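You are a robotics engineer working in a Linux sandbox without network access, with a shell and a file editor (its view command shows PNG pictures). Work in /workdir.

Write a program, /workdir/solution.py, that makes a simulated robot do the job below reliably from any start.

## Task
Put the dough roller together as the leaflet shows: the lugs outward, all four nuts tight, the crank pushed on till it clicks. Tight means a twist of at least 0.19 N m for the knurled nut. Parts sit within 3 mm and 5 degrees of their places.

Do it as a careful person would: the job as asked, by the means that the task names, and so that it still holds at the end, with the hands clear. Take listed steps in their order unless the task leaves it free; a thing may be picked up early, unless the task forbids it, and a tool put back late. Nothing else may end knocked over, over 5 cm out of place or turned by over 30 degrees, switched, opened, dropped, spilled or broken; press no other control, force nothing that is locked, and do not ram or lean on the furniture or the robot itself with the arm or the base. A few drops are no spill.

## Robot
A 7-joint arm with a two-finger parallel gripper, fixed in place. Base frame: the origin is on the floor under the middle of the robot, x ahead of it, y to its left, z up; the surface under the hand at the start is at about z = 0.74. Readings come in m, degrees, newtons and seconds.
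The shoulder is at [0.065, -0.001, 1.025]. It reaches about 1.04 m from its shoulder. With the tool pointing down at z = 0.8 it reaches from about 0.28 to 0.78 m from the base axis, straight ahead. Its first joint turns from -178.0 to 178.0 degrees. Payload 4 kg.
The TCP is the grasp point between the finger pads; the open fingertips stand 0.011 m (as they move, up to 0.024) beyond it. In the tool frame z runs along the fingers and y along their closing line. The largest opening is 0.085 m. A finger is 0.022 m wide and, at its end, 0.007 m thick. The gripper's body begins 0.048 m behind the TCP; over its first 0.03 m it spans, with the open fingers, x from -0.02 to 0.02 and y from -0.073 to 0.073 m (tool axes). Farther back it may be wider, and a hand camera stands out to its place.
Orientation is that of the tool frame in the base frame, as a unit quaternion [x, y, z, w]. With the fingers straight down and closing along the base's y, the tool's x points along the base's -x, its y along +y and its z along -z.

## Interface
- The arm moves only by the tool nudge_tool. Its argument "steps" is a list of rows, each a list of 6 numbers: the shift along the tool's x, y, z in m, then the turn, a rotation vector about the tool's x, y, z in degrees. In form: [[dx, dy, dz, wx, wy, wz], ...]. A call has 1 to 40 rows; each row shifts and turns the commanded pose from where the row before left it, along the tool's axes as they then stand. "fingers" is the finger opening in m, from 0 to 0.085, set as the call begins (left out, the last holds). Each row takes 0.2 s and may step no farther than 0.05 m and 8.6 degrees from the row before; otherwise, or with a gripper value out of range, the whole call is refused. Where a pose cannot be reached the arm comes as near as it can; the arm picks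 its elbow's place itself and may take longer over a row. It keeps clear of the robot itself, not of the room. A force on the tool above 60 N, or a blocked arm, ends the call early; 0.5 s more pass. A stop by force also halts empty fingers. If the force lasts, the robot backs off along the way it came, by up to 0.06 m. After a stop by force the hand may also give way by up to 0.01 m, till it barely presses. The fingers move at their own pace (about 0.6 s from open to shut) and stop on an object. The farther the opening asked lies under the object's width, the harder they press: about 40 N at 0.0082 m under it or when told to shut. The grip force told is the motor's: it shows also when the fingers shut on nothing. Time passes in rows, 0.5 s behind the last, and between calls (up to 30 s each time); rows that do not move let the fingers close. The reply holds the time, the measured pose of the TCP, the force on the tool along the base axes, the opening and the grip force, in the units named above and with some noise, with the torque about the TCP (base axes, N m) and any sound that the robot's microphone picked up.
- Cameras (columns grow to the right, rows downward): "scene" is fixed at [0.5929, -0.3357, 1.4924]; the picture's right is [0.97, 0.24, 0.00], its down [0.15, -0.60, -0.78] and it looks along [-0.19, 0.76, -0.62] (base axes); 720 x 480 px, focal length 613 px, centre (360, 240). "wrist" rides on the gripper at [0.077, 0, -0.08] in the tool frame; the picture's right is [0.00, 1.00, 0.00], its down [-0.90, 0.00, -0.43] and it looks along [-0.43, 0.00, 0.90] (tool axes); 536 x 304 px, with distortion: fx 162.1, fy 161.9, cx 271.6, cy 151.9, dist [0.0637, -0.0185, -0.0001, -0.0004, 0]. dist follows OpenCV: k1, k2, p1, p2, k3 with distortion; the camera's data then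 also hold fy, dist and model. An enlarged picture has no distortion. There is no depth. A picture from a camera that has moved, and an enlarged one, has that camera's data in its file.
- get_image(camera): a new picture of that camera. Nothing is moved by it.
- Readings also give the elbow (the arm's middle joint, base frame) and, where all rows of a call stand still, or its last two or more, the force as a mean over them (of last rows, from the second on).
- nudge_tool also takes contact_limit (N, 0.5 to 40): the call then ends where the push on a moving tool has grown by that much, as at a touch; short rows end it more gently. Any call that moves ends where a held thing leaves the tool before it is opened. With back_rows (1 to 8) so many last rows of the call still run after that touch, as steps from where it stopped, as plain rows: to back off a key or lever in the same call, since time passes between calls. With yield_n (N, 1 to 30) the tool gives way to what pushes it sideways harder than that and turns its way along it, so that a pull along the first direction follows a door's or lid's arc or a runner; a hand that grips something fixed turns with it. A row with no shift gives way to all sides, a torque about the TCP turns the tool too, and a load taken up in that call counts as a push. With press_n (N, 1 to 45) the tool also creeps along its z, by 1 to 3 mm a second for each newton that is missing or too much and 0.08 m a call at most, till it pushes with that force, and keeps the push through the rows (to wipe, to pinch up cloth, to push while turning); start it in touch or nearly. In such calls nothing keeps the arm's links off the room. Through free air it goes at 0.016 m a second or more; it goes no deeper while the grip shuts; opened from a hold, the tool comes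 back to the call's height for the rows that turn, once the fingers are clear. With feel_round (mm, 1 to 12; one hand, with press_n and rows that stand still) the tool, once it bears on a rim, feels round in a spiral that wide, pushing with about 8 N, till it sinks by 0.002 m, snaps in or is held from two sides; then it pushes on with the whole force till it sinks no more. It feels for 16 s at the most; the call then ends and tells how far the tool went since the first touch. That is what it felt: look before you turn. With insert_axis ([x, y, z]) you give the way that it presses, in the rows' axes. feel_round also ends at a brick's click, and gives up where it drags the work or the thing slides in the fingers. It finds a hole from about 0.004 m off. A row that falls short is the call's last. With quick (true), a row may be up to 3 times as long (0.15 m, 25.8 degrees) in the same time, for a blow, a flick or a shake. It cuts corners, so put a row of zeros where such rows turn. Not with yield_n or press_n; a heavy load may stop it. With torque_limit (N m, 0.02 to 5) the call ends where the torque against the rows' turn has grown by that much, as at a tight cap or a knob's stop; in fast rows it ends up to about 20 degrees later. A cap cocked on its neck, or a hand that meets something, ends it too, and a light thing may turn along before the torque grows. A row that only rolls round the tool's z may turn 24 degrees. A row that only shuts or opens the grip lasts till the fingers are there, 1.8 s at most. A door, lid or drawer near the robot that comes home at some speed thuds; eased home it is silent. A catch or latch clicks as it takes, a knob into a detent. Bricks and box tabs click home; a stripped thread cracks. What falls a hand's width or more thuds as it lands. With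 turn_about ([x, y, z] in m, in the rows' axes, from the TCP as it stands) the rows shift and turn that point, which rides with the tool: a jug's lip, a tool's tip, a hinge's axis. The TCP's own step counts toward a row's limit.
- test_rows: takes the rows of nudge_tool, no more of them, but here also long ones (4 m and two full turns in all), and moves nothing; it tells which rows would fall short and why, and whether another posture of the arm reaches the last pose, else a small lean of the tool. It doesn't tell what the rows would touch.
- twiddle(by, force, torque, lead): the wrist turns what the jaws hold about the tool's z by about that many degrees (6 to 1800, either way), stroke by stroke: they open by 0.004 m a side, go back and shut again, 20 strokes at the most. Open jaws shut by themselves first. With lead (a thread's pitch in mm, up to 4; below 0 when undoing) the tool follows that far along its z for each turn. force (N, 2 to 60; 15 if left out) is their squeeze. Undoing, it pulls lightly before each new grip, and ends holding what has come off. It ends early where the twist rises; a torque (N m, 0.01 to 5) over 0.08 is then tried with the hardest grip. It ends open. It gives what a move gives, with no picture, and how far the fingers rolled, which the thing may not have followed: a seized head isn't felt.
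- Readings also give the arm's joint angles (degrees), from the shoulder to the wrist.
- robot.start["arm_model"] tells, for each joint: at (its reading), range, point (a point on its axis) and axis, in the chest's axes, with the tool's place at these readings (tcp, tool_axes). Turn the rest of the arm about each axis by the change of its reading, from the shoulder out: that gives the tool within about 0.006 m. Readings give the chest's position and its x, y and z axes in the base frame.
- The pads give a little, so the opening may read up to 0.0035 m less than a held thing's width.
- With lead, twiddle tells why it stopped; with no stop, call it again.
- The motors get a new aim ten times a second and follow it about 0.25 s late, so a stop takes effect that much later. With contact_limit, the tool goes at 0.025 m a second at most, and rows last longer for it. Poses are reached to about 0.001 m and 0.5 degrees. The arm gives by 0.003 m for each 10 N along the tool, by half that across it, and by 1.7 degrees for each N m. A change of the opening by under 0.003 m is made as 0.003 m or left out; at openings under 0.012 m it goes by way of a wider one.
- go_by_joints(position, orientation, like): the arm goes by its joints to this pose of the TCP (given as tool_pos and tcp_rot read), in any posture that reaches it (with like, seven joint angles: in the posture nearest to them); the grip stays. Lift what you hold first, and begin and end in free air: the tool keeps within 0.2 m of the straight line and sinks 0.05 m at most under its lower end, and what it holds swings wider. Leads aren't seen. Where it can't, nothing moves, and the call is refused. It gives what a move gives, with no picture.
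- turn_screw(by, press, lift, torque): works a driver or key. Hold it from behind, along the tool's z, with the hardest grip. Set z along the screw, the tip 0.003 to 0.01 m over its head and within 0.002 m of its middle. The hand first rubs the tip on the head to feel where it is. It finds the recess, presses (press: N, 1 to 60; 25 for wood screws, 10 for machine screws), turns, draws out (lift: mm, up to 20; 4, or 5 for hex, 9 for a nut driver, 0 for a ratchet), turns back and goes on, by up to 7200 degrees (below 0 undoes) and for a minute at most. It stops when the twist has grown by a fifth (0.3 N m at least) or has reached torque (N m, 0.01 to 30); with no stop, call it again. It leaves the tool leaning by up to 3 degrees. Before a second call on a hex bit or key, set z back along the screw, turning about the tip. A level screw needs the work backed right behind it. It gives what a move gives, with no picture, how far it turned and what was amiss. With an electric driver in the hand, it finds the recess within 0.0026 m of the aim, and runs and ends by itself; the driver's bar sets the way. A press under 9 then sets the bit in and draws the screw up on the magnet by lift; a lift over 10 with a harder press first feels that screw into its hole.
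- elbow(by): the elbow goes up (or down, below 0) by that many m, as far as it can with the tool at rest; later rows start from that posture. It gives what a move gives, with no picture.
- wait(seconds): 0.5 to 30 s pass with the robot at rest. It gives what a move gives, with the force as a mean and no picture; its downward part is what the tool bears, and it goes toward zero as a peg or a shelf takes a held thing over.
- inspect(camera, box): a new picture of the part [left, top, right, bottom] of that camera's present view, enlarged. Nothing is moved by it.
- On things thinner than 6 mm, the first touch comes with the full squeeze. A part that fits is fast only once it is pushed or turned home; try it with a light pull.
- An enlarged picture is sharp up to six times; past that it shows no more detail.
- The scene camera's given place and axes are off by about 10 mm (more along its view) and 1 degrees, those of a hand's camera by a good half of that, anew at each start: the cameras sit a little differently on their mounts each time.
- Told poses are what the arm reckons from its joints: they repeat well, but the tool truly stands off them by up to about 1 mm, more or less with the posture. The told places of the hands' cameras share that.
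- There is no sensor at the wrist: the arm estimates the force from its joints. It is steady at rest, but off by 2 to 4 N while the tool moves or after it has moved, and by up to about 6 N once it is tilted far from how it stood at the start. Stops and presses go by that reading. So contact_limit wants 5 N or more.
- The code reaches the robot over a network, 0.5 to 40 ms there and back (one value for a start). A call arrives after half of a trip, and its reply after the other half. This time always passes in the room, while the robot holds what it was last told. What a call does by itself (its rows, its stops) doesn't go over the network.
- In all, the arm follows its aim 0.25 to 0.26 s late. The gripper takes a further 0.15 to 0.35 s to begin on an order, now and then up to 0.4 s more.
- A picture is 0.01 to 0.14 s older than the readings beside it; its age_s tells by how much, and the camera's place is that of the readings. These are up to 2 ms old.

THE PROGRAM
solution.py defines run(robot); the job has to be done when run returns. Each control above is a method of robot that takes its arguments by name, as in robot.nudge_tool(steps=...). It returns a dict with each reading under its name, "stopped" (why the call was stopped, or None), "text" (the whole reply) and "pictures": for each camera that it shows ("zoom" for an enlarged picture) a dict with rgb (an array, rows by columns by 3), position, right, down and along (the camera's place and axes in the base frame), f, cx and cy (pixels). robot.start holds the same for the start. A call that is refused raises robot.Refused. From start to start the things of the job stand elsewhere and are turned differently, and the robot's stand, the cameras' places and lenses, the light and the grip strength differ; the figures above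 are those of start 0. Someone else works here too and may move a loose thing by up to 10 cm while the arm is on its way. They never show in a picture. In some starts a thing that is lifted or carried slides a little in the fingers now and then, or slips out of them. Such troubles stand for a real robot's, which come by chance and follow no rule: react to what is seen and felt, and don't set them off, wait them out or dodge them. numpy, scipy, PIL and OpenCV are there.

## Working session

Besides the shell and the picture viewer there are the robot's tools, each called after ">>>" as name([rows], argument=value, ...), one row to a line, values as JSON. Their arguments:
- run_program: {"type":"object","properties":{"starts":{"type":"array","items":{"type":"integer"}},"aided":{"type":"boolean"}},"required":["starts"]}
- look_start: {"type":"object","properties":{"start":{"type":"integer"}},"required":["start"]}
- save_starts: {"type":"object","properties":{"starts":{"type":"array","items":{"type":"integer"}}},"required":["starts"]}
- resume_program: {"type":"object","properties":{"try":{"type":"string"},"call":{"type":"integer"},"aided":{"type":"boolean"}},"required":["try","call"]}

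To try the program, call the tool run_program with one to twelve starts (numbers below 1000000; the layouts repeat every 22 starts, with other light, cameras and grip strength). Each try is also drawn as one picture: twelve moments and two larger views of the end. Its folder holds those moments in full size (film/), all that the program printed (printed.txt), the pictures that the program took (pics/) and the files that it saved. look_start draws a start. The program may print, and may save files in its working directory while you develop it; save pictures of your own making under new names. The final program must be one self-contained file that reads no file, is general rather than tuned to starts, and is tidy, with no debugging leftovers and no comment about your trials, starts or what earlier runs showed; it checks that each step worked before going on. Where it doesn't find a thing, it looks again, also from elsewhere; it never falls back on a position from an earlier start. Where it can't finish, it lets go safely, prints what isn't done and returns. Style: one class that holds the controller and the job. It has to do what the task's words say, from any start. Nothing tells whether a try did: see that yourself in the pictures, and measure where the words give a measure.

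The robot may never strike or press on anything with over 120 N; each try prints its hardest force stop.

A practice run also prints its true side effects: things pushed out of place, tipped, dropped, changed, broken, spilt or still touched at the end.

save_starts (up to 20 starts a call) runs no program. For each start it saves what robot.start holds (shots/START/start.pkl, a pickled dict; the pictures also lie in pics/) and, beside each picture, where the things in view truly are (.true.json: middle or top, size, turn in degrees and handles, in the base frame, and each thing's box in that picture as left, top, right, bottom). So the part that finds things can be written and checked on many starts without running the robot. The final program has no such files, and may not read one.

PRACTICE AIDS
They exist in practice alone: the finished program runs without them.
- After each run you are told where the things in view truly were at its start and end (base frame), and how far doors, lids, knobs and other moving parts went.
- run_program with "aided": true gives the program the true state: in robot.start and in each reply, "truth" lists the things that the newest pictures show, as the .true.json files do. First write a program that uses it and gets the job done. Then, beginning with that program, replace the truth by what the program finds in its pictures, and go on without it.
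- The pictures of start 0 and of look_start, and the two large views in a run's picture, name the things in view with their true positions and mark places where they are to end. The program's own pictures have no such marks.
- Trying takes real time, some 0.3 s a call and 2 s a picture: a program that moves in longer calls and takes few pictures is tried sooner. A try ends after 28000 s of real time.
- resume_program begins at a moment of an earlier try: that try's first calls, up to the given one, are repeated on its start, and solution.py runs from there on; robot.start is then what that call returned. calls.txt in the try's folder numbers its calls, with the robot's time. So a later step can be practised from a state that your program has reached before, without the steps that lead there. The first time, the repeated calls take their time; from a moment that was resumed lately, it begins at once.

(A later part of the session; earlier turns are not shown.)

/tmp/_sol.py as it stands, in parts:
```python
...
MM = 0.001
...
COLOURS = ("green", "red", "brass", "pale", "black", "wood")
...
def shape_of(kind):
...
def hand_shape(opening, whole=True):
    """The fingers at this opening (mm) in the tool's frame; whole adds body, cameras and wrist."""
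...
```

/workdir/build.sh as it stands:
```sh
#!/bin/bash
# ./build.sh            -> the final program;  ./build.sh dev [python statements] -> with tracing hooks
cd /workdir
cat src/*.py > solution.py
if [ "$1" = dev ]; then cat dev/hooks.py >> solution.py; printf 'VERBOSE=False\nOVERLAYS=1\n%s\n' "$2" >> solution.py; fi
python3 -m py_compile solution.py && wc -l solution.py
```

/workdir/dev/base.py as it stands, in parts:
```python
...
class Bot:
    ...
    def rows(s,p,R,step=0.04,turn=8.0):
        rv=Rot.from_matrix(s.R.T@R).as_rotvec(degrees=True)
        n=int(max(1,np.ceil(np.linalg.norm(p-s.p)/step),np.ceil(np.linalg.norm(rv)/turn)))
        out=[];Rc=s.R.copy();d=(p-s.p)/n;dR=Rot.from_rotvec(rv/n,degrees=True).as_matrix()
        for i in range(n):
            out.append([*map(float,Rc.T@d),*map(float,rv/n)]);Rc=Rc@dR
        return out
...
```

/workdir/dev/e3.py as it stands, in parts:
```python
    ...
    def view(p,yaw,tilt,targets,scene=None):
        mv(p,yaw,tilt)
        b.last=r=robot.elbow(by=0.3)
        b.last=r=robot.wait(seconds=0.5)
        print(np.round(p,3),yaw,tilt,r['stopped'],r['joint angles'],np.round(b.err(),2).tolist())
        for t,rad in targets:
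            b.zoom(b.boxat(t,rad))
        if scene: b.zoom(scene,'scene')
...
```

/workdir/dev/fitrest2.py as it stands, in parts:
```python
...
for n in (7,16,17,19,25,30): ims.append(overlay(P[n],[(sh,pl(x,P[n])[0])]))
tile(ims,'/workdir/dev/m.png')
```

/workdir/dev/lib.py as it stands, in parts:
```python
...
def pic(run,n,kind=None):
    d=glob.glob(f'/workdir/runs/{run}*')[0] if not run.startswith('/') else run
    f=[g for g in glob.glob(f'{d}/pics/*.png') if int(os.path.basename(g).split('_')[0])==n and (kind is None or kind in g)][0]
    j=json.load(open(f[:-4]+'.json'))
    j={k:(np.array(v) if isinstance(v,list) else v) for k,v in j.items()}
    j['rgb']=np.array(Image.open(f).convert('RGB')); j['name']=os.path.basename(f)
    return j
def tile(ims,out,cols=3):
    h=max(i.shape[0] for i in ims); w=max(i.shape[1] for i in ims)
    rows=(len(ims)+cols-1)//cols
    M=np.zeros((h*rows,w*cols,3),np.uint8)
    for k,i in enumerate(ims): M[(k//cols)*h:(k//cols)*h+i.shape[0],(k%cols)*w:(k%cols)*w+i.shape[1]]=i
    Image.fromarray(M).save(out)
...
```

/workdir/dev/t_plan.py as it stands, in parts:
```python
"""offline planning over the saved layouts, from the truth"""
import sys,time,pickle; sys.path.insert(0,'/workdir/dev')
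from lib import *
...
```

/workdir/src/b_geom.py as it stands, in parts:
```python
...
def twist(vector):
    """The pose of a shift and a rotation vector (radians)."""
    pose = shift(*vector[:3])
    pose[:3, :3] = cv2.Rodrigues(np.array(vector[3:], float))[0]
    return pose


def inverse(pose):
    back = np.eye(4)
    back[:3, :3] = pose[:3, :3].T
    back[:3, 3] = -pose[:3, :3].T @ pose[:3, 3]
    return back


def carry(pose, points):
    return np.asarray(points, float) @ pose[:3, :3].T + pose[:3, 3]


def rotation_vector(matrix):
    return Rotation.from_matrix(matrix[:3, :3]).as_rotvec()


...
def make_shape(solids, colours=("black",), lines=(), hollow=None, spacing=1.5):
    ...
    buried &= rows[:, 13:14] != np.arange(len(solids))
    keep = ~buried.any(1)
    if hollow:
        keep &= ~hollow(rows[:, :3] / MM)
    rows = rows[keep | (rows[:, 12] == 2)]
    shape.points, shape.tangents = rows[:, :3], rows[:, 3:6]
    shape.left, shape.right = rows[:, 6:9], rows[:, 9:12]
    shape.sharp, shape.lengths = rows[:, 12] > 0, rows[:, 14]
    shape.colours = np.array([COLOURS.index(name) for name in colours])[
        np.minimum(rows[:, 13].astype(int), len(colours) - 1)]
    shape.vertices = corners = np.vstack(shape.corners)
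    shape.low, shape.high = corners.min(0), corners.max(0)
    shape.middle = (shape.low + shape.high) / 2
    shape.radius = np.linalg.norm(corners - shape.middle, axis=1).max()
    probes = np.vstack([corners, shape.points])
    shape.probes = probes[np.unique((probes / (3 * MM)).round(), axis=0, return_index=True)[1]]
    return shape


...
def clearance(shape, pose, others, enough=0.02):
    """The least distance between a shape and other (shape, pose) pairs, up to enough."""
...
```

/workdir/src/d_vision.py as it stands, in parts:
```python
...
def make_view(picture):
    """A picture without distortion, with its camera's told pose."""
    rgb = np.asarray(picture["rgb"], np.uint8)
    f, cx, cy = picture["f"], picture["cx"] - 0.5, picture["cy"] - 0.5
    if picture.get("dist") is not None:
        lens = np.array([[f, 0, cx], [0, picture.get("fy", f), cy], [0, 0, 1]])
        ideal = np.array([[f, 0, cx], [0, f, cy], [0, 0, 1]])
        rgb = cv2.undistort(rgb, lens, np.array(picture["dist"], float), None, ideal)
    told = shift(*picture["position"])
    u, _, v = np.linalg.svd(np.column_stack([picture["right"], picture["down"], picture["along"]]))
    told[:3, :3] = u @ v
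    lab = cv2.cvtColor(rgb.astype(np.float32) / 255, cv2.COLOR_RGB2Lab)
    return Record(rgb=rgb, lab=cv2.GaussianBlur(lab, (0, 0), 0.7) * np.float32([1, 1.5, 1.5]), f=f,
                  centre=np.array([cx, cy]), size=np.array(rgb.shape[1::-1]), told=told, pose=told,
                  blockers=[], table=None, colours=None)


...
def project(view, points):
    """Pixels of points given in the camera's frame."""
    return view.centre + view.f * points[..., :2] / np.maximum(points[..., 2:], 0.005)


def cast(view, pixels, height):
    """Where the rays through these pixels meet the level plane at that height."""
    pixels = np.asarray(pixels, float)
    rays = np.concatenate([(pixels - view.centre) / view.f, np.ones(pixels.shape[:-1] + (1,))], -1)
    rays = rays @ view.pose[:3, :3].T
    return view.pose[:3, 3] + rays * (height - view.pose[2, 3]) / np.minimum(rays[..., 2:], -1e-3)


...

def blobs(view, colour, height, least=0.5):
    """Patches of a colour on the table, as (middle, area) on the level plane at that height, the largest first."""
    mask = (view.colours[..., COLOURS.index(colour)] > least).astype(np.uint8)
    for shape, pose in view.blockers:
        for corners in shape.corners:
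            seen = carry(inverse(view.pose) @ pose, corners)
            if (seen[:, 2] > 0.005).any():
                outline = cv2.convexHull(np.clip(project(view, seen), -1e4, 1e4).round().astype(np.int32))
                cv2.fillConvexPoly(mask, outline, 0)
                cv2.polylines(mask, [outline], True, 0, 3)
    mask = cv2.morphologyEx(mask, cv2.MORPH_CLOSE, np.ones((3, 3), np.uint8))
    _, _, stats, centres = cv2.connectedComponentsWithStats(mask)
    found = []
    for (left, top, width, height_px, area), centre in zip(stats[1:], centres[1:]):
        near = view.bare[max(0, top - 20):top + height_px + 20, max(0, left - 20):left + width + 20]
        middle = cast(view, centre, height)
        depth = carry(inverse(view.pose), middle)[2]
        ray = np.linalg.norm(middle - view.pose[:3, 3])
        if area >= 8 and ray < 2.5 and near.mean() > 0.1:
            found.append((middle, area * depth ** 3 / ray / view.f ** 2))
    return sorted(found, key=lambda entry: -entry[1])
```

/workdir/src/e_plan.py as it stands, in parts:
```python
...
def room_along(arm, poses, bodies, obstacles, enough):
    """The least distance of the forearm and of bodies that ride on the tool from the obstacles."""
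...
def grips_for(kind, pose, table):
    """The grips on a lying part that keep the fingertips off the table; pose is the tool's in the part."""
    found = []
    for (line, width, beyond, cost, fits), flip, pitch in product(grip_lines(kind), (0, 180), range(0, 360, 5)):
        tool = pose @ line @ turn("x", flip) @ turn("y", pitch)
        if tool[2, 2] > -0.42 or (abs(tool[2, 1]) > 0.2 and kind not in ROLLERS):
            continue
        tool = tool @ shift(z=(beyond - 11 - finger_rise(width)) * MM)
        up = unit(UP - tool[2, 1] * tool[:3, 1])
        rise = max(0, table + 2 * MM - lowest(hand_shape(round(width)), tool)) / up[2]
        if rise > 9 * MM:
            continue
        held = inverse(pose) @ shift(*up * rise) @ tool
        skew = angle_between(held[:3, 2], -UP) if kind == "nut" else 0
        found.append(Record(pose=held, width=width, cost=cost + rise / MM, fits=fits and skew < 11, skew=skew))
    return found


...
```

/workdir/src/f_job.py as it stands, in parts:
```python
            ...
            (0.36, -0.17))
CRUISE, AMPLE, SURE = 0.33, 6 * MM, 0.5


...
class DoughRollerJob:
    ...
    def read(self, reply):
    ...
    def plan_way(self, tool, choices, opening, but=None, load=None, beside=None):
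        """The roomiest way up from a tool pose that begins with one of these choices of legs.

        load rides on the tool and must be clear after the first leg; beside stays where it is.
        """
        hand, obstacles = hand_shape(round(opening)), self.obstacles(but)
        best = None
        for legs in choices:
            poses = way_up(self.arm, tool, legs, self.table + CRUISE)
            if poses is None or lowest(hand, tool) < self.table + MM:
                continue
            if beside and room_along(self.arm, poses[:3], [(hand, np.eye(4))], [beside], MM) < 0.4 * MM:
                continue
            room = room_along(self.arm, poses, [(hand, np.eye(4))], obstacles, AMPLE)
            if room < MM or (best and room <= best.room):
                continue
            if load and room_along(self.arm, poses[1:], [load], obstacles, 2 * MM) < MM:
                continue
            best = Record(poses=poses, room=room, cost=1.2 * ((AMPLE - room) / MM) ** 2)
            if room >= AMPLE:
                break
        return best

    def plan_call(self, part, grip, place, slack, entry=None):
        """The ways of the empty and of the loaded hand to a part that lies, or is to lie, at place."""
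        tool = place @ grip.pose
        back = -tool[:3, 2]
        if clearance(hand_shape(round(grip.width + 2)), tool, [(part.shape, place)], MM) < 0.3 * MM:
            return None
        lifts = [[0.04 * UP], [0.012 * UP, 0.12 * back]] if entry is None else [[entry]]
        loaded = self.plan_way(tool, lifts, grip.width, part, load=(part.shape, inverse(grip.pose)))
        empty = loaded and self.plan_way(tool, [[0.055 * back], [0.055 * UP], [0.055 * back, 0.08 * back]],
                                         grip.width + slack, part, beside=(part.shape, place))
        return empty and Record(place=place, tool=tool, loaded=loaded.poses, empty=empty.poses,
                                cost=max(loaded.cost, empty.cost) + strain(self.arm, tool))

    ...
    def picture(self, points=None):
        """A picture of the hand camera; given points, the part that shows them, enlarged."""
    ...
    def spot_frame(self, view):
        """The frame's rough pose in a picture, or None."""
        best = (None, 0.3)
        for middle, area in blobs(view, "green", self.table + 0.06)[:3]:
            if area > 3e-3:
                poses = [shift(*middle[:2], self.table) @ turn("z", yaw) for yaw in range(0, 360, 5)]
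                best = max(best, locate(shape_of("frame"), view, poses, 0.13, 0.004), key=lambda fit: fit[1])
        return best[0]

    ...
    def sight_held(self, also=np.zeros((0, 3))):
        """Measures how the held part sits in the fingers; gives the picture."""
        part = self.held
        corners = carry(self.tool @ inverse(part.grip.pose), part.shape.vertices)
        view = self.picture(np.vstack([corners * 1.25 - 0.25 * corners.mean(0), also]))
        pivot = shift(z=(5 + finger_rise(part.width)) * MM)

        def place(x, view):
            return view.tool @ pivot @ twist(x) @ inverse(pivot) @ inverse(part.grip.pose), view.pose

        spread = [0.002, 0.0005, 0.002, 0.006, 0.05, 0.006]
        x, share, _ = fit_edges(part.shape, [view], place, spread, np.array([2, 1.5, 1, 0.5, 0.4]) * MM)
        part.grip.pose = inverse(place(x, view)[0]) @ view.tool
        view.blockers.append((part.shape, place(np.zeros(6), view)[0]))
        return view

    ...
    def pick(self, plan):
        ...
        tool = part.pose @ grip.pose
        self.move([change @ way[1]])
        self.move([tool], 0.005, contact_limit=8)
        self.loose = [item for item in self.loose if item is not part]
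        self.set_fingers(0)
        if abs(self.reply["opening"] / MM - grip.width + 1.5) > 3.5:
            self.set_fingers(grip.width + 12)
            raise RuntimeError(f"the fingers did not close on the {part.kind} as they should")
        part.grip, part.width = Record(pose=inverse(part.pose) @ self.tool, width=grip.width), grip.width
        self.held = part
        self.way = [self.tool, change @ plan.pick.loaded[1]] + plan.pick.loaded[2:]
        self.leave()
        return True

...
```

>>> run_program(starts=[0], aided=true)

```text
start 0: the program crashed; ended at 148 s after 134 calls; force stops 0; side effects: roller bush1 is still touched; picture: runs/008_start0/film.png
truly, at the start (base frame, m): brass bush middle [0.563, 0.406, 0.75], turned 95.0 degrees; brass bush middle [0.557, 0.205, 0.75], turned 8.0 degrees; spacer block middle [0.369, 0.274, 0.763], turned -120.0 degrees; spacer block middle [0.744, 0.236, 0.763], turned -78.0 degrees; pressure block middle [0.545, 0.551, 0.75], turned -15.0 degrees; pressure block middle [0.622, 0.45, 0.75], turned 163.0 degrees; driving roller middle [0.141, 0.631, 0.774], turned -135.0 degrees; idle roller middle [0.192, 0.708, 0.774], turned -135.0 degrees; bearing bridge middle [0.035, 0.529, 0.746], turned -127.0 degrees; bearing bridge middle [0.26, 0.752, 0.746], turned -173.0 degrees; knurled nut middle [0.232, 0.379, 0.748], turned 83.0 degrees; knurled nut middle [0.149, 0.52, 0.748], turned 146.0 degrees; knurled nut middle [0.316, 0.332, 0.748], turned 157.0 degrees; knurled nut middle [0.208, 0.481, 0.748], turned 118.0 degrees; crank middle [0.693, 0.392, 0.752], turned 45.0 degrees; roller cradle middle [0.159, 0.675, 0.758], turned -45.0 degrees
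truly, at the end (base frame, m): brass bush middle [0.563, 0.406, 0.75], turned 95.0 degrees; brass bush middle [0.557, 0.206, 1.051], turned 8.0 degrees; spacer block middle [0.369, 0.274, 0.763], turned -120.0 degrees; spacer block middle [0.744, 0.236, 0.763], turned -78.0 degrees; pressure block middle [0.545, 0.551, 0.75], turned -15.0 degrees; pressure block middle [0.622, 0.45, 0.75], turned 163.0 degrees; driving roller middle [0.141, 0.631, 0.774], turned -135.0 degrees; idle roller middle [0.192, 0.708, 0.774], turned -135.0 degrees; bearing bridge middle [0.035, 0.529, 0.746], turned -127.0 degrees; bearing bridge middle [0.26, 0.752, 0.746], turned -173.0 degrees; knurled nut middle [0.232, 0.379, 0.748], turned 83.0 degrees; knurled nut middle [0.149, 0.52, 0.748], turned 146.0 degrees; knurled nut middle [0.316, 0.332, 0.748], turned 157.0 degrees; knurled nut middle [0.208, 0.481, 0.748], turned 118.0 degrees; crank middle [0.693, 0.392, 0.752], turned 45.0 degrees
4.8 tilt 0.6 err [0.5, 0.4, 0.5] yaw 9.8 vs 8.0 tilt 1
[126| 69] sight_held share 0.79 136 x [-0.01, -0.02, 0.02] [-0.05, -0.09, -0.08] [293.2, -57.1, 301.8] yaw 54.9 tilt 0.5 err [0.4, 0.3, 0.5] yaw 9.8 vs 8.0 tilt 1
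bush: there is no way to set the bush down
[127| 70] sight_held share 0.8 136 x [-0.04, 0.02, 0.01] [-0.09, 0.1, 0.0] [293.3, -57.2, 301.8] yaw 54.9 tilt 0.7 err [0.4, 0.3, 0.5] yaw 9.9 vs 8.0 tilt 1
[128| 71] sight_held share 0.78 136 x [0.07, -0.02, -0.09] [-0.08, -0.0, -0.03] [293.2, -57.0, 301.8] yaw 54.9 tilt 0.7 err [0.5, 0.4, 0.6] yaw 9.9 vs 8.0 tilt 1
bush: there is no way to set the bush down
[129| 72] sight_held share 0.79 136 x [0.03, 0.02, -0.02] [-0.07, 0.06, -0.02] [293.3, -57.0, 301.8] yaw 55.0 tilt 0.8 err [0.5, 0.4, 0.6] yaw 9.9 vs 8.0 tilt 0
[130| 73] sight_held share 0.78 136 x [0.05, -0.02, -0.06] [-0.08, 0.1, -0.01] [293.4, -57.0, 301.8] yaw 55.0 tilt 0.9 err [0.6, 0.4, 0.6] yaw 10.0 vs 8.0 tilt 1
bush: there is no way to set the bush down
[131| 74] sight_held share 0.78 136 x [0.06, 0.02, -0.13] [-0.12, 0.16, 0.0] [293.5, -56.9, 301.9] yaw 55.0 tilt 1.1 err [0.7, 0.4, 0.7] yaw 10.0 vs 8.0 tilt 1
[132| 75] sight_held share 0.77 136 x [-0.08, 0.02, 0.11] [-0.12, -0.05, 0.0] [293.4, -57.0, 301.8] yaw 55.0 tilt 1.2 err [0.6, 0.4, 0.6] yaw 10.0 vs 8.0 tilt 1
bush: there is no way to set the bush down
[133| 76] sight_held share 0.76 135 x [0.1, -0.01, -0.15] [-0.13, 0.15, -0.04] [293.6, -56.9, 301.9] yaw 55.1 tilt 1.4 err [0.7, 0.4, 0.7] yaw 10.1 vs 8.0 tilt 1
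[134| 77] sight_held share 0.76 134 x [0.01, 0.01, -0.05] [-0.14, 0.06, -0.01] [293.7, -57.0, 301.9] yaw 55.1 tilt 1.5 err [0.7, 0.3, 0.7] yaw 10.1 vs 8.0 tilt 0
bush: there is no way to set the bush down
[134| 77] END wall 117 cpu 32
Traceback (most recent call last):
  File "solution.py", line 1508, in run
    try: _run(_Spy(robot))
         ~~~~^^^^^^^^^^^^^
  File "solution.py", line 1411, in run
    DoughRollerJob(robot).run()
    ~~~~~~~~~~~~~~~~~~~~~~~~~^^
  File "solution.py", line 1406, in run
    self.fit(kind, pose, entry)
    ~~~~~~~~^^^^^^^^^^^^^^^^^^^
  File "solution.py", line 1458, in g
    r=f(self,*a,**k)
  File "solution.py", line 1399, in fit
    raise RuntimeError(f"a {kind} could not be fitted")
RuntimeError: a bush could not be fitted
```

```bash
cd /workdir && grep -v '    \. ' runs/008_start0/printed.txt | head -70 | cut -c1-230
```

```text
[  7|  3] REFUSED go_by_joints it found no way there; nothing moved
[ 30|  8] calibrated 6 views share 0.8 frame [0.3818, 0.4525, 0.7397] -45.02 x [-2.0, -4.4, -0.6, -0.4, 0.2, -3.9, -3.9, 4.6, 11.4, 0.5, 0.0, -0.9]
[ 36| 10] identify ('driving roller', 'idle roller') [-238.0, -329.0, 15.0] [0.31, 0.34] -> None 0.8s
[ 37| 11] identify ('driving roller', 'idle roller') [-660.0, 10.0, 15.0] [0.31, 0.35] -> None 0.7s
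[ 38| 12] identify ('driving roller', 'idle roller') [-302.0, -45.0, 15.0] [0.56, 0.54] -> ('driving roller', '[-315.0, -43.6, 33.7] yaw 0.4 tilt 0.0', 'err [0.7, 0.2, -0.6] yaw -44.7 vs -135.0 tilt 90') 0.8s
[ 39| 13] cradle [-314.9, 0.4, 0.2] yaw 0.1 tilt 0.0
[ 40| 14] identify ('driving roller', 'idle roller') [-60.0, -264.0, 15.0] [0.28, 0.4] -> None 0.8s
[ 41| 15] identify ('spacer',) [-60.0, -264.0, 15.0] [0.42] -> None 0.2s
[ 42| 16] identify ('spacer',) [40.0, -132.0, 15.0] [0.13] -> None 0.2s
[ 43| 17] identify ('spacer',) [-52.0, -157.0, 15.0] [0.1] -> None 0.2s
[ 44| 18] identify ('spacer',) [-140.0, -105.0, 15.0] [0.08] -> None 0.2s
[ 45| 19] identify ('bridge', 'crank') [-298.0, 124.0, 15.0] [0.73, 0.27] -> ('bridge', '[-298.1, 126.5, 0.2] yaw -128.3 tilt 0.0', 'err [0.6, 0.8, -0.1] yaw -173.3 vs -173.0 tilt 0') 0.7s
[ 46| 20] identify ('bridge', 'crank') [-299.0, -188.0, 15.0] [0.64, 0.25] -> ('bridge', '[-299.2, -190.5, 0.0] yaw 97.9 tilt 0.0', 'err [0.5, 0.5, -0.2] yaw 52.8 vs -127.0 tilt 0') 0.7s
[ 47| 21] identify ('pressure block',) [44.0, 189.0, 15.0] [0.79] -> ('pressure block', '[38.3, 181.1, 0.1] yaw 29.8 tilt 0.0', 'err [0.5, 0.1, -0.3] yaw -15.2 vs -15.0 tilt 0') 0.2s
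[ 48| 22] identify ('nut',) [-144.0, -101.0, 15.0] [0.62] -> ('nut', '[-142.8, -102.2, 0.1] yaw 44.8 tilt 0.0', 'err [0.5, 0.3, -0.2] yaw -0.3 vs 118.0 tilt 0') 0.1s
[ 49| 23] identify ('nut',) [-213.0, -117.0, 15.0] [0.64] -> ('nut', '[-212.6, -116.4, 0.0] yaw 45.3 tilt 0.0', 'err [0.2, 0.7, -0.2] yaw 0.3 vs 146.0 tilt 0') 0.1s
[ 50| 24] identify ('nut',) [-56.0, -157.0, 15.0] [0.56] -> ('nut', '[-54.0, -157.3, -0.1] yaw 45.5 tilt 0.0', 'err [0.4, 0.6, -0.3] yaw 0.5 vs 83.0 tilt 0') 0.1s
[ 51| 25] identify ('nut',) [36.0, -131.0, 15.0] [0.53] -> ('nut', '[38.8, -131.5, -0.0] yaw 45.3 tilt 0.0', 'err [0.2, 0.2, -0.3] yaw 0.3 vs 157.0 tilt 0') 0.1s
[ 52| 26] identify ('nut',) [-683.0, 6.0, 15.0] [0.11] -> None 0.1s
[ 52| 26] scan changed True missing ['bush', 'spacer', 'idle roller', 'pressure block', 'crank'] 8
[ 57| 28] identify ('driving roller', 'idle roller') [53.0, -272.0, 15.0] [0.29, 0.37] -> None 0.9s
[ 58| 29] identify ('spacer',) [411.0, 110.0, 15.0] [0.77] -> ('spacer', '[401.7, 108.1, 0.1] yaw -33.5 tilt 0.0', 'err [-0.0, 0.1, -0.3] yaw -78.5 vs -78.0 tilt 0') 0.2s
[ 59| 30] identify ('spacer',) [109.0, -136.0, 15.0] [0.68] -> ('spacer', '[114.5, -127.1, 0.1] yaw -74.6 tilt 0.0', 'err [-0.5, -0.0, -0.2] yaw -119.6 vs -120.0 tilt 0') 0.2s
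[ 60| 31] identify ('bridge', 'crank') [236.0, 161.0, 15.0] [0.38, 0.78] -> ('crank', '[219.3, 145.2, 12.3] yaw -0.3 tilt 0.0', 'err [0.4, 0.3, -0.1] yaw -45.4 vs 45.0 tilt 90') 0.8s
[ 61| 32] identify ('bush',) [297.0, -54.0, 15.0] [0.89] -> ('bush', '[293.7, -58.2, -0.1] yaw 53.2 tilt 0.0', 'err [-0.0, -0.1, -0.4] yaw 8.1 vs 8.0 tilt 0') 0.3s
[ 62| 33] identify ('bush',) [165.0, 91.0, 15.0] [0.86] -> ('bush', '[167.4, 89.4, 0.2] yaw 140.1 tilt 0.0', 'err [-0.4, 0.1, -0.2] yaw 95.1 vs 95.0 tilt 0') 0.3s
[ 63| 34] identify ('pressure block',) [173.0, 168.0, 15.0] [0.79] -> ('pressure block', '[178.7, 173.1, 0.2] yaw -151.6 tilt 0.0', 'err [0.0, 1.0, -0.2] yaw 163.3 vs 163.0 tilt 0') 0.3s
[ 64| 35] identify ('nut',) [-104.0, 222.0, 15.0] [0.16] -> None 0.1s
[ 64| 35] scan changed True missing ['idle roller'] 14
[ 69| 37] identify ('driving roller', 'idle roller') [-202.0, 293.0, 15.0] [0.35, 0.36] -> None 0.9s
[ 70| 38] identify ('nut',) [-4.0, -143.0, 15.0] [0.0] -> None 0.1s
[ 71| 39] identify ('nut',) [510.0, 444.0, 15.0] [0.09] -> None 0.1s
[ 72| 40] identify ('nut',) [-81.0, -140.0, 15.0] [0.0] -> None 0.1s
[ 73| 41] identify ('nut',) [-111.0, 223.0, 15.0] [0.18] -> None 0.1s
[ 73| 41] scan changed False missing ['idle roller'] 14
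[ 78| 43] identify ('spacer',) [-336.0, 79.0, 15.0] [0.15] -> None 0.3s
[ 79| 44] identify ('nut',) [-222.0, 143.0, 15.0] [0.0] -> None 0.1s
[ 79| 44] scan changed False missing ['idle roller'] 14
[ 84| 46] identify ('nut',) [-2.0, 444.0, 15.0] [0.1] -> None 0.1s
[ 85| 47] identify ('nut',) [158.0, -119.0, 15.0] [0.0] -> None 0.1s
[ 86| 48] identify ('nut',) [-125.0, 363.0, 15.0] [0.31] -> None 0.1s
[ 86| 48] scan changed False missing ['idle roller'] 14
[ 91| 50] identify ('nut',) [84.0, 445.0, 15.0] [0.1] -> None 0.1s
[ 92| 51] identify ('nut',) [94.0, -92.0, 15.0] [0.0] -> None 0.1s
[ 93| 52] identify ('nut',) [-111.0, 220.0, 15.0] [0.16] -> None 0.1s
[ 94| 53] identify ('nut',) [181.0, 445.0, 15.0] [0.12] -> None 0.1s
[ 94| 53] scan changed False missing ['idle roller'] 14
[ 96| 53] REFUSED go_by_joints it found no way there; nothing moved
[100| 55] identify ('driving roller', 'idle roller') [-674.0, -55.0, 15.0] [0.26, 0.27] -> None 1.1s
[101| 56] identify ('driving roller', 'idle roller') [-218.0, 225.0, 15.0] [0.32, 0.35] -> None 1.1s
[102| 57] identify ('spacer',) [-660.0, 77.0, 15.0] [0.22] -> None 0.3s
[103| 58] identify ('spacer',) [-308.0, 78.0, 15.0] [0.14] -> None 0.3s
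[104| 59] identify ('nut',) [-669.0, -63.0, 15.0] [0.17] -> None 0.1s
[105| 60] identify ('nut',) [-678.0, -136.0, 15.0] [0.09] -> None 0.1s
[105| 60] scan changed False missing ['idle roller'] 14
[110| 62] identify ('driving roller', 'idle roller') [131.0, -294.0, 15.0] [0.36, 0.36] -> None 1.0s
[110| 62] scan changed False missing ['idle roller'] 14
[110| 62] choose bush seat w15 cost 22 at [293.7, -58.2, -0.1] yaw 53.2 tilt 0.0 lean 10>53 j4 68 j7 -11 2.3s
[114| 64] identify ('nut',) [150.0, 251.0, 15.0] [0.0] -> None 0.1s
[114| 64] scan changed False missing ['idle roller'] 14
[117| 65] sight_lying True 0.84 [293.6, -58.0, 0.6] yaw 53.2 tilt 0.0 err [0.1, 0.1, 0.3] yaw 8.1 vs 8.0 tilt 0
[123| 66] sight_held share 0.85 137 x [-0.11, -0.48, 0.27] [0.08, -0.47, -0.78] [292.8, -57.9, 301.4] yaw 54.4 tilt 0.4 err [-0.3, 0.0, -0.0] yaw 9.3 vs 8.0 tilt 1
[124| 67] sight_held share 0.85 136 x [0.34, -0.14, -0.58] [-0.02, 0.46, -0.29] [293.0, -57.3, 301.6] yaw 54.7 tilt 0.3 err [0.2, 0.4, 0.3] yaw 9.6 vs 8.0 tilt 1
bush: there is no way to set the bush down
[125| 68] sight_held share 0.8 136 x [0.24, -0.07, -0.37] [-0.08, 0.33, -0.09] [293.2, -57.0, 301.8] yaw 54.8 tilt 0.6 err [0.5, 0.4, 0.5] yaw 9.8 vs 8.0 tilt 1
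[126| 69] sight_held share 0.79 136 x [-0.01, -0.02, 0.02] [-0.05, -0.09, -0.08] [293.2, -57.1, 301.8] yaw 54.9 tilt 0.5 err [0.4, 0.3, 0.5] yaw 9.8 vs 8.0 tilt 1
bush: there is no way to set the bush down
[127| 70] sight_held share 0.8 136 x [-0.04, 0.02, 0.01] [-0.09, 0.1, 0.0] [293.3, -57.2, 301.8] yaw 54.9 tilt 0.7 err [0.4, 0.3, 0.5] yaw 9.9 vs 8.0 tilt 1
[128| 71] sight_held share 0.78 136 x [0.07, -0.02, -0.09] [-0.08, -0.0, -0.03] [293.2, -57.0, 301.8] yaw 54.9 tilt 0.7 err [0.5, 0.4, 0.6] yaw 9.9 vs 8.0 tilt 1
bush: there is no way to set the bush down
```

```bash
cd /workdir && ls runs/008_start0 | head -40 | tr '\n' ' '; ls runs/008_start0/pics | head -24 | tr '\n' ' '; cat > dev/show.py <<'E'
import sys,glob; sys.path.insert(0,'/workdir/dev')
from lib import *
# show.py RUN cols item... ; item = oNNN (overlay) or pNNN (program picture number as printed)
d=glob.glob(f'/workdir/runs/{sys.argv[1]}*')[0]; ims=[]
P=sorted(glob.glob(d+'/pics/*.png'),key=lambda f:int(os.path.basename(f).split('_')[0]))
P=[f for f in P if not os.path.basename(f).startswith('000_')]
for it in sys.argv[3:]:
    z=1
    if '*' in it: it,z=it.split('*'); z=float(z)
    fs=sorted(glob.glob(f'{d}/o{int(it[1:]):03d}_*.jpg')) if it[0]=='o' else [P[int(it[1:])-1]] if it[0]=='p' else sorted(glob.glob(d+'/film/*'))[int(it[1:]):][:1]
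    for f in fs:
        im=np.array(Image.open(f).convert('RGB'))
        if z!=1: im=cv2.resize(im,None,fx=z,fy=z,interpolation=cv2.INTER_CUBIC if z>1 else cv2.INTER_AREA)
        cv2.putText(im,os.path.basename(f)[:-4],(3,12),0,.4,(255,255,0),1); ims.append(im)
tile(ims,'/workdir/dev/m.png',int(sys.argv[2]))
E
python3 dev/show.py 008 3 p9 o12 p13 o65 o66 p66
```

```text
calls.txt film film.png o008_cal0.jpg o008_cal1.jpg o008_cal2.jpg o008_cal3.jpg o008_cal4.jpg o008_cal5.jpg o012_id.jpg o019_id.jpg o020_id.jpg o021_id.jpg o022_id.jpg o023_id.jpg o024_id.jpg o025_id.jpg o029_id.jpg o030_id.jpg o031_id.jpg o032_id.jpg o033_id.jpg o034_id.jpg o065_lying.jpg o066_held.jpg o067_held.jpg o068_held.jpg o069_held.jpg o070_held.jpg o071_held.jpg o072_held.jpg o073_held.jpg o074_held.jpg o075_held.jpg o076_held.jpg o077_held.jpg pics printed.txt solution.py 000_scene.json 000_scene.png 000_wrist.json 000_wrist.png 001_scene.json 001_scene.png 005_wrist.json 005_wrist.png 007_zoom.json 007_zoom.png 012_zoom.json 012_zoom.png 018_zoom.json 018_zoom.png 024_zoom.json 024_zoom.png 030_zoom.json 030_zoom.png 036_zoom.json 036_zoom.png 042_wrist.json 042_wrist.png 043_zoom.json 043_zoom.png 
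```

View /workdir/dev/m.png

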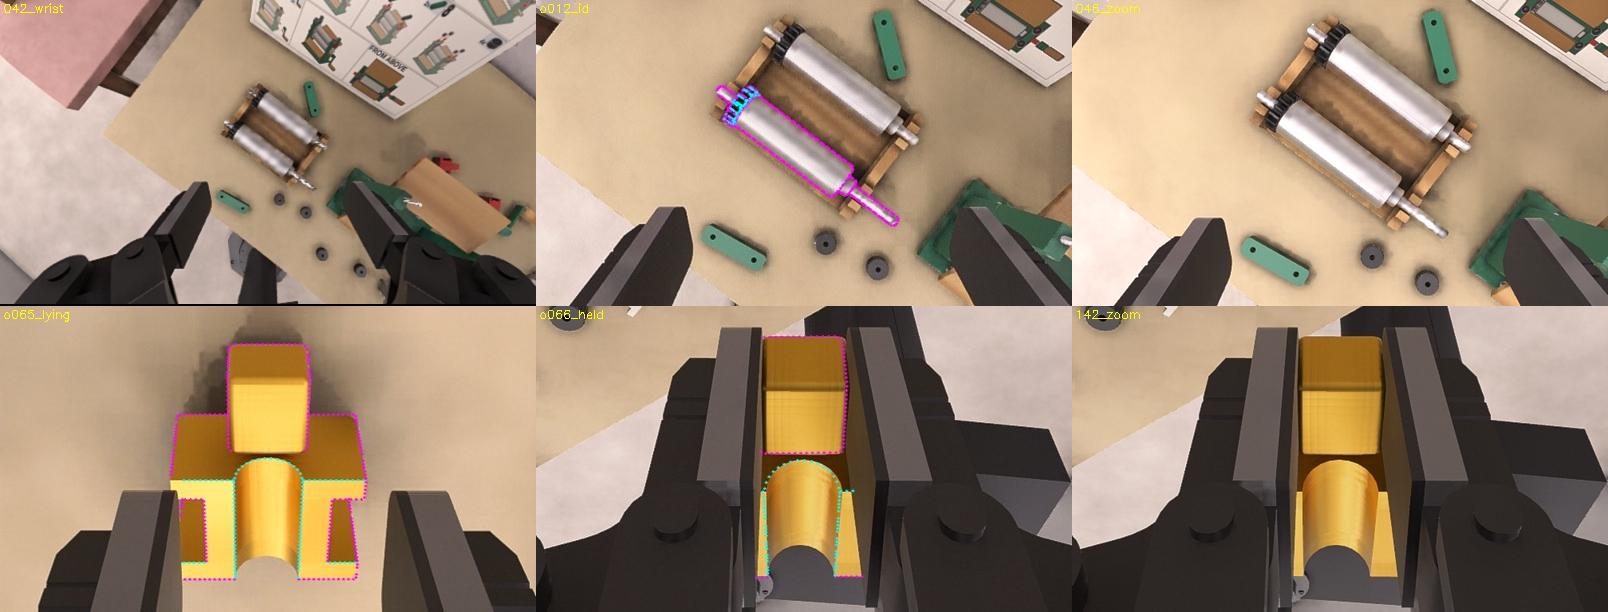

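```bash
cd /workdir && python3 - <<'E'
s=open('src/b_geom.py').read()
s=s.replace('''    shape.colours = np.array([COLOURS.index(name) for name in colours])[
        np.minimum(rows[:, 13].astype(int), len(colours) - 1)]
''','''    shape.tints = [colours[min(k, len(colours) - 1)] for k in range(len(solids) + 1)]
    shape.colours = np.array([COLOURS.index(name) for name in shape.tints])[rows[:, 13].astype(int)]
''')
open('src/b_geom.py','w').write(s)
s=open('src/d_vision.py').read()
a=s.index("def blobs(")
s=s[:a]+'''def cover(view, shape, pose, tints=COLOURS):
    """The pixels that a shape's solids of these colours cover, and a rim round them."""
    mask = np.zeros(view.size[::-1], np.uint8)
    for corners, tint in zip(shape.corners, shape.tints):
        seen = carry(inverse(view.pose) @ pose, corners)
        if tint in tints and (seen[:, 2] > 0.005).any():
            cv2.fillConvexPoly(mask, cv2.convexHull(np.clip(project(view, seen), -1e4, 1e4).round().astype(np.int32)), 1)
    return cv2.dilate(mask, np.ones((5, 5), np.uint8)) > 0


def blobs(view, colour, height, whole=True):
    """Unexplained patches of a colour on the table, as (middle at that height, area), the largest first.

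    whole leaves out those that run into the hand or out of the picture.
    """
    mask = view.colours[..., COLOURS.index(colour)] > 0.5
    for shape, pose in view.blockers:
        mask &= ~cover(view, shape, pose, set(COLOURS) - {"green", "wood"} | {colour})
    mask = cv2.morphologyEx(mask.astype(np.uint8), cv2.MORPH_CLOSE, np.ones((3, 3), np.uint8))
    _, labels, stats, centres = cv2.connectedComponentsWithStats(mask)
    edge = np.pad(np.zeros(view.size[::-1] - 4, bool), 2, constant_values=True)
    if view.hand:
        edge |= cv2.dilate(cover(view, *view.hand).astype(np.uint8), np.ones((5, 5), np.uint8)) > 0
    cut = set(labels[edge]) if whole else ()
    found = []
    for label, ((left, top, wide, high, area), centre) in enumerate(zip(stats, centres)):
        if label and label not in cut and area >= 8:
            middle = cast(view, centre, height)
            ray = np.linalg.norm(middle - view.pose[:3, 3])
            if ray < 2.5 and view.bare[max(0, top - 20):top + high + 20, max(0, left - 20):left + wide + 20].mean() > 0.1:
                found.append((middle, area * carry(inverse(view.pose), middle)[2] ** 3 / ray / view.f ** 2))
    return sorted(found, key=lambda entry: -entry[1])
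'''
s=s.replace("blockers=[], table=None","blockers=[], hand=None, table=None")
open('src/d_vision.py','w').write(s)
s=open('src/e_plan.py').read()
s=s.replace('''        found.append(Record(pose=held, width=width, cost=cost + rise / MM, fits''','''        unseen = max(0, -carry(inverse(held), shape_of(kind).middle)[0])
        found.append(Record(pose=held, width=width, cost=cost + (rise + 0.8 * unseen) / MM, fits''')
open('src/e_plan.py','w').write(s)
s=open('src/f_job.py').read()
s=s.replace('blobs(view, "green", self.table + 0.06)[:3]','blobs(view, "green", self.table + 0.06, whole=False)[:3]')
s=s.replace("6 * MM, 0.5\n","6 * MM, 0.45\n")
s=s.replace("spread = [0.002, 0.0005, 0.002, 0.006, 0.05, 0.006]","spread = [0.001, 0.0001, 0.001, 0.0005, 0.02, 0.0005]")
s=s.replace('''        part.grip, part.width = Record(pose=inverse(part.pose) @ self.tool, width=grip.width), grip.width
''','''        miss = inverse(tool) @ self.tool
        sits = twist(np.r_[miss[:3, 3], rotation_vector(miss)] * (1, 0, 1, 0, 1, 0))
        part.grip, part.width = Record(pose=grip.pose @ sits, width=grip.width), grip.width
''')
s=s.replace('''        if clearance(hand_shape(round(grip.width + 2)), tool, [(part.shape, place)], MM) < 0.3 * MM:
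            return None
''','''        taken = part is self.held
        if not taken and clearance(hand_shape(round(grip.width + 2)), tool, [(part.shape, place)], MM) < 0.3 * MM:
            return None
''')
s=s.replace("grip.width + slack, part, beside=(part.shape, place))","grip.width + slack, part, beside=(part.shape, place))")
s=s.replace('''            if beside and room_along(self.arm, poses[:3], [(hand, np.eye(4))], [beside], MM) < 0.4 * MM:
                continue
''','''            if beside and room_along(self.arm, poses[:3], [(hand, np.eye(4))], [beside], MM) < min(
                    0.4 * MM, clearance(hand, tool, [beside]) - 0.2 * MM):
                continue
''')
open('src/f_job.py','w').write(s)
E
./build.sh dev 'VERBOSE=True;OVERLAYS=1'
```

```text
1528 solution.py
```

>>> run_program(starts=[0], aided=true)

```text
start 0: the program crashed; ended at 1311 s after 1073 calls; force stops 0; side effects: none; picture: runs/009_start0/film.png
truly, at the start (base frame, m): brass bush middle [0.563, 0.406, 0.75], turned 95.0 degrees; brass bush middle [0.557, 0.205, 0.75], turned 8.0 degrees; spacer block middle [0.369, 0.274, 0.763], turned -120.0 degrees; spacer block middle [0.744, 0.236, 0.763], turned -78.0 degrees; pressure block middle [0.545, 0.551, 0.75], turned -15.0 degrees; pressure block middle [0.622, 0.45, 0.75], turned 163.0 degrees; driving roller middle [0.141, 0.631, 0.774], turned -135.0 degrees; idle roller middle [0.192, 0.708, 0.774], turned -135.0 degrees; bearing bridge middle [0.035, 0.529, 0.746], turned -127.0 degrees; bearing bridge middle [0.26, 0.752, 0.746], turned -173.0 degrees; knurled nut middle [0.232, 0.379, 0.748], turned 83.0 degrees; knurled nut middle [0.149, 0.52, 0.748], turned 146.0 degrees; knurled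 nut middle [0.316, 0.332, 0.748], turned 157.0 degrees; knurled nut middle [0.208, 0.481, 0.748], turned 118.0 degrees; crank middle [0.693, 0.392, 0.752], turned 45.0 degrees; roller cradle middle [0.159, 0.675, 0.758], turned -45.0 degrees
truly, at the end (base frame, m): brass bush middle [0.456, 0.377, 0.82], turned -45.0 degrees; brass bush middle [0.307, 0.528, 0.82], turned 135.0 degrees; spacer block middle [0.369, 0.274, 0.763], turned -120.0 degrees; spacer block middle [0.744, 0.236, 0.763], turned -78.0 degrees; pressure block middle [0.545, 0.551, 0.75], turned -15.0 degrees; pressure block middle [0.622, 0.45, 0.75], turned 163.0 degrees; driving roller middle [0.141, 0.631, 0.774], turned -135.0 degrees; idle roller middle [0.192, 0.708, 0.774], turned -135.0 degrees; bearing bridge middle [0.035, 0.529, 0.746], turned -127.0 degrees; knurled nut middle [0.232, 0.379, 0.748], turned 83.0 degrees; knurled nut middle [0.149, 0.52, 0.748], turned 146.0 degrees; knurled nut middle [0.316, 0.332, 0.748], turned 157.0 degrees; knurled nut middle [0.208, 0.481, 0.748], turned 118.0 degrees; crank middle [0.693, 0.392, 0.752], turned 45.0 degrees
nged False missing ['driving roller'] 14
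[1060|517]    . nudge_tool 3 {} t 1295.6 F [1.2, 1.0, 0.3] T [-0.52, 0.33, -0.28] op 0.0851 0.0 j [40.0, 44.0, 1.0, 46.0, 30.0, 76.0, -92.0] | 
[1061|517]    . go_by_joints 0 {} t 1299.5 F [1.2, 0.7, 1.4] T [-0.18, 0.49, -0.13] op 0.0851 0.0 j [113.0, 44.0, 0.0, 42.0, 26.0, 92.0, -84.0] | 
[1062|517]    . nudge_tool 2 {} t 1300.4 F [2.0, 2.0, 0.3] T [-0.44, 0.44, -0.07] op 0.0851 0.0 j [113.0, 44.0, -0.0, 45.0, 25.0, 89.0, -85.0] | 
[1064|519] identify ('driving roller', 'idle roller') [-677.0, -59.0, 15.0] [0.27, 0.28] -> None 1.2s
[1065|520] identify ('driving roller', 'idle roller') [-679.0, 119.0, 15.0] [0.27, 0.28] -> None 1.2s
[1066|521] identify ('spacer',) [-434.0, 181.0, 15.0] [0.34] -> None 0.3s
[1067|522] identify ('nut',) [-688.0, -129.0, 15.0] [0.0] -> None 0.1s
[1067|522] scan changed False missing ['driving roller'] 14
[1068|522]    . nudge_tool 2 {} t 1304.1 F [1.6, 1.0, -0.7] T [-0.18, 0.27, -0.14] op 0.0851 0.1 j [113.0, 44.0, 0.0, 43.0, 25.0, 91.0, -84.0] | 
[1069|522]    . go_by_joints 0 {} t 1308.4 F [3.1, 0.8, -0.3] T [-0.31, 0.62, -0.13] op 0.0847 0.1 j [33.0, 18.0, 3.0, 86.0, 26.0, 77.0, -97.0] | 
[1070|522]    . nudge_tool 2 {} t 1309.4 F [2.1, 1.5, 0.6] T [-0.49, 0.41, -0.16] op 0.0851 0.0 j [33.0, 19.0, 3.0, 88.0, 25.0, 75.0, -97.0] | 
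[1072|524] identify ('spacer',) [249.0, -285.0, 15.0] [0.23] -> None 0.3s
[1072|524] scan changed False missing ['driving roller'] 14
[1072|524] choose driving roller None 0.0s
driving roller: no driving roller was found that can be taken
[1073|524]    . nudge_tool 2 {} t 1310.7 F [2.2, 1.4, -0.3] T [-0.45, 0.38, -0.31] op 0.0851 0.1 j [33.0, 18.0, 3.0, 86.0, 25.0, 78.0, -96.0] | 
[1073|524] END wall 841 cpu 191
Traceback (most recent call last):
  File "solution.py", line 1524, in run
    try: _run(_Spy(robot))
         ~~~~^^^^^^^^^^^^^
  File "solution.py", line 1427, in run
    DoughRollerJob(robot).run()
    ~~~~~~~~~~~~~~~~~~~~~~~~~^^
  File "solution.py", line 1422, in run
    self.fit(kind, pose, entry)
    ~~~~~~~~^^^^^^^^^^^^^^^^^^^
  File "solution.py", line 1474, in g
    r=f(self,*a,**k)
  File "solution.py", line 1415, in fit
    raise RuntimeError(f"a {kind} could not be fitted")
RuntimeError: a driving roller could not be fitted
```

```bash
cd /workdir && cat > dev/log.sh <<'E'
#!/bin/bash
# log.sh RUN : the trace without routine lines
grep -v -E '    \. .*\| $|-> None|scan changed False' /workdir/runs/$1*/printed.txt | cut -c1-${2:-210}
E
chmod +x dev/log.sh; dev/log.sh 009 | grep -v "identify ('[nbps]" | head -70
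```

```text
[  7|  3] REFUSED go_by_joints it found no way there; nothing moved
[ 30|  8] calibrated 6 views share 0.8 frame [0.3818, 0.4525, 0.7397] -45.03 x [-1.6, -4.4, -0.6, 0.0, 0.2, -3.1, -4.1, 4.7, 11.5, 1.0, 0.5, -0.5]
[ 37| 11] identify ('driving roller', 'idle roller') [-302.0, -45.0, 15.0] [0.58, 0.54] -> ('driving roller', '[-315.0, -43.7, 33.5] yaw 0.2 tilt 0.0', 'err [0.7, 0.1, -0.7] yaw -44.8 vs -135.0 tilt 90') 0.7s
[ 38| 12] cradle [-315.0, 0.1, -0.1] yaw -0.0 tilt 0.0
[ 39| 13] identify ('driving roller', 'idle roller') [-309.0, 52.0, 15.0] [0.52, 0.58] -> ('idle roller', '[-315.2, 45.7, 33.9] yaw 0.0 tilt 0.0', 'err [-0.7, -0.2, -0.4] yaw -45.0 vs -135.0 tilt 90') 0.9s
[ 40| 14] cradle [-315.1, -0.7, 0.0] yaw 0.0 tilt 0.0
[ 54| 28] scan changed True missing ['bush', 'spacer', 'pressure block', 'crank'] 9
[ 64| 35] scan changed True missing ['spacer'] 14
[ 75| 40] scan changed True missing [] 15
[ 75| 40] choose bush seat w15 cost 36 at [293.4, -58.1, -0.1] yaw 53.1 tilt 0.0 lean 10>53 j4 68 j7 -11 3.4s
[ 81| 42] sight_lying True 0.86 [293.5, -57.7, 0.5] yaw 53.1 tilt 0.0 err [0.2, 0.4, 0.1] yaw 8.1 vs 8.0 tilt 0
[ 87| 43] sight_held share 0.87 138 x [-0.29, -0.28, 0.16] [-0.0, -0.22, 0.01] [292.6, -58.9, 302.9] yaw 53.3 tilt 0.2 err [-0.2, 0.1, 0.5] yaw 8.3 vs 8.0 tilt 0
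[ 90| 44] sight_held share 0.9 138 x [-0.08, -0.06, 0.13] [0.0, -0.11, -0.0] [-95.7, -0.1, 158.3] yaw 180.0 tilt 0.4 err [-0.1, -0.5, -0.0] yaw 135.0 vs 135.0 tilt 0
[ 90| 44] sight_frame share 0.68 75 x [0.23, -0.2, 0.07, 0.08, -0.01, -0.12]
[ 94| 44] settled [-0.01, -0.32, -0.63] 0.26 lean 10>-180 j4 58 j7 62
[ 95| 44]    . nudge_tool 24 {'contact_limit': 6.0} t 127.2 F [2.1, 1.7, 1.2] T [-0.39, 0.28, 0.21] op 0.0148 39.5 j [70.0, 52.0, -1.0, 65.0, 10.0, 68.0, 59.0] | stopped in row 24: the force on the tool changed
[ 95| 44] short 0.07 off [-0.27, 0.25, 0.07] F [0.3, 2.7, 1.2]
[ 95| 44] short 0.07 off [-0.27, 0.25, 0.07] F [0.3, 2.7, 1.2]
[ 97| 44] == fitted bush clock 130.3
[ 97| 44] choose bush STAGE w44 cost 29 at [167.1, 89.5, 0.0] yaw 140.1 tilt 0.0 lean 0>174 j4 57 j7 -34 2.1s
[105| 47] sight_lying True 0.84 [167.6, 89.0, 0.2] yaw 140.1 tilt 0.0 err [-0.6, -0.3, -0.1] yaw 95.1 vs 95.0 tilt 0
[111| 48] sight_held share 0.83 331 x [-0.15, -0.28, -0.44] [-0.02, -0.1, 0.01] [165.6, 74.3, 305.3] yaw 140.0 tilt 0.0 err [-0.3, 0.7, -0.0] yaw 95.0 vs 95.0 tilt 0
[116| 48] choose bush seat w15 cost 23 at [253.7, -42.0, 0.0] yaw -115.0 tilt 0.0 lean 10>-115 j4 106 j7 -12 1.0s
[123| 50] sight_lying True 0.91 [254.0, -42.0, -0.2] yaw -115.1 tilt 0.0 err [-0.8, 0.2, -0.5] yaw -160.2 vs -160.0 tilt 0
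[129| 51] sight_held share 0.87 273 x [0.41, -0.04, -0.61] [-0.01, 0.12, 0.02] [253.0, -41.8, 303.3] yaw -114.8 tilt 0.3 err [-0.2, -0.2, -0.1] yaw -159.8 vs -160.0 tilt 0
[132| 52] sight_held share 0.86 273 x [0.01, -0.05, -0.02] [-0.0, -0.01, 0.02] [96.5, -0.9, 159.4] yaw 0.3 tilt 0.3 err [-0.2, 0.3, 0.1] yaw -44.8 vs -45.0 tilt 0
[132| 52] sight_frame share 0.8 234 x [0.04, -0.09, 0.24, 0.16, -0.06, -0.07]
[136| 52] settled [0.49, -0.44, -0.45] 0.29 lean 10>0 j4 74 j7 103
[137| 52]    . nudge_tool 24 {'contact_limit': 6.0} t 226.3 F [0.6, 0.5, 0.1] T [0.05, 0.07, 0.16] op 0.0148 39.3 j [35.0, 45.0, -1.0, 80.0, -10.0, 57.0, 105.0] | stopped in row 24: the force on the tool change
[137| 52] short 0.35 off [-0.34, -0.44, 0.35] F [0.1, 0.8, 0.1]
[137| 52] short 0.35 off [-0.34, -0.44, 0.35] F [0.1, 0.8, 0.1]
[139| 52] == fitted bush clock 229.2
[139| 52] choose driving roller seat w44 cost 20 at [-315.0, -43.7, 33.5] yaw 0.2 tilt 0.0 lean 5>0 j4 61 j7 -125 4.5s
[148| 56] sight_lying False 0.37 [-314.4, -43.8, 34.2] yaw -0.0 tilt 0.0 err [1.0, -0.3, -0.1] yaw -45.0 vs -135.0 tilt 90
[152| 58] identify ('driving roller', 'idle roller') [-285.0, -44.0, 15.0] [0.48, 0.45] -> ('driving roller', '[-314.9, -44.2, 33.7] yaw 0.4 tilt 0.0', 'err [0.5, -0.1, -0.5] yaw -44.6 vs -135.0 tilt 90') 1.1s
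[153| 59] cradle [-315.0, 0.1, -0.3] yaw 0.1 tilt 0.0
[155| 61] scan changed True missing [] 13
[155| 61] choose driving roller seat w44 cost 20 at [-314.9, -44.2, 33.7] yaw 0.4 tilt 0.0 lean 5>0 j4 61 j7 -124 4.5s
[161| 65] sight_lying False 0.36 [-314.3, -44.0, 34.4] yaw 0.1 tilt 0.0 err [0.9, -0.6, 0.2] yaw -45.0 vs -135.0 tilt 90
[174| 74] identify ('driving roller', 'idle roller') [-302.0, -45.0, 15.0] [0.55, 0.54] -> ('driving roller', '[-315.0, -43.7, 33.7] yaw 0.4 tilt 0.0', 'err [0.8, 0.2, -0.6] yaw -44.6 vs -135.0 tilt 90') 1.1s
[175| 75] cradle [-314.9, 0.0, 0.1] yaw 0.0 tilt 0.0
[178| 78] scan changed True missing [] 13
[178| 78] choose driving roller seat w44 cost 20 at [-315.0, -43.7, 33.7] yaw 0.4 tilt 0.0 lean 5>0 j4 61 j7 -124 4.5s
[186| 82] sight_lying False 0.39 [-314.5, -44.0, 34.3] yaw 0.0 tilt 0.0 err [0.8, -0.4, 0.0] yaw -45.0 vs -135.0 tilt 90
[190| 84] identify ('driving roller', 'idle roller') [-288.0, -44.0, 15.0] [0.36, 0.46] -> ('idle roller', '[-314.9, -43.8, 33.7] yaw 0.2 tilt 0.0', 'err [-63.8, -63.6, -0.6] yaw -44.8 vs -135.0 tilt 90') 1.1s
[191| 85] cradle [-314.9, 0.4, -0.4] yaw -0.0 tilt 0.0
[195| 89] scan changed True missing ['driving roller'] 13
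[235|110] REFUSED go_by_joints it found no way there; nothing moved
[337|159] choose driving roller None 0.0s
driving roller: no driving roller was found that can be taken
[382|183] REFUSED go_by_joints it found no way there; nothing moved
[484|232] choose driving roller None 0.0s
driving roller: no driving roller was found that can be taken
[528|255] REFUSED go_by_joints it found no way there; nothing moved
[572|279] scan changed True missing ['driving roller'] 14
[631|305] choose driving roller None 0.0s
driving roller: no driving roller was found that can be taken
[676|329] REFUSED go_by_joints it found no way there; nothing moved
[776|376] choose driving roller None 0.0s
driving roller: no driving roller was found that can be taken
[823|402] REFUSED go_by_joints it found no way there; nothing moved
[925|451] choose driving roller None 0.0s
driving roller: no driving roller was found that can be taken
[970|475] REFUSED go_by_joints it found no way there; nothing moved
[1072|524] choose driving roller None 0.0s
driving roller: no driving roller was found that can be taken
[1073|524] END wall 841 cpu 191
Traceback (most recent call last):
```

```bash
cd /workdir && python3 dev/show.py 009 3 o56 p56 p55 o44 o52 p52
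```

```text
(no output)
```

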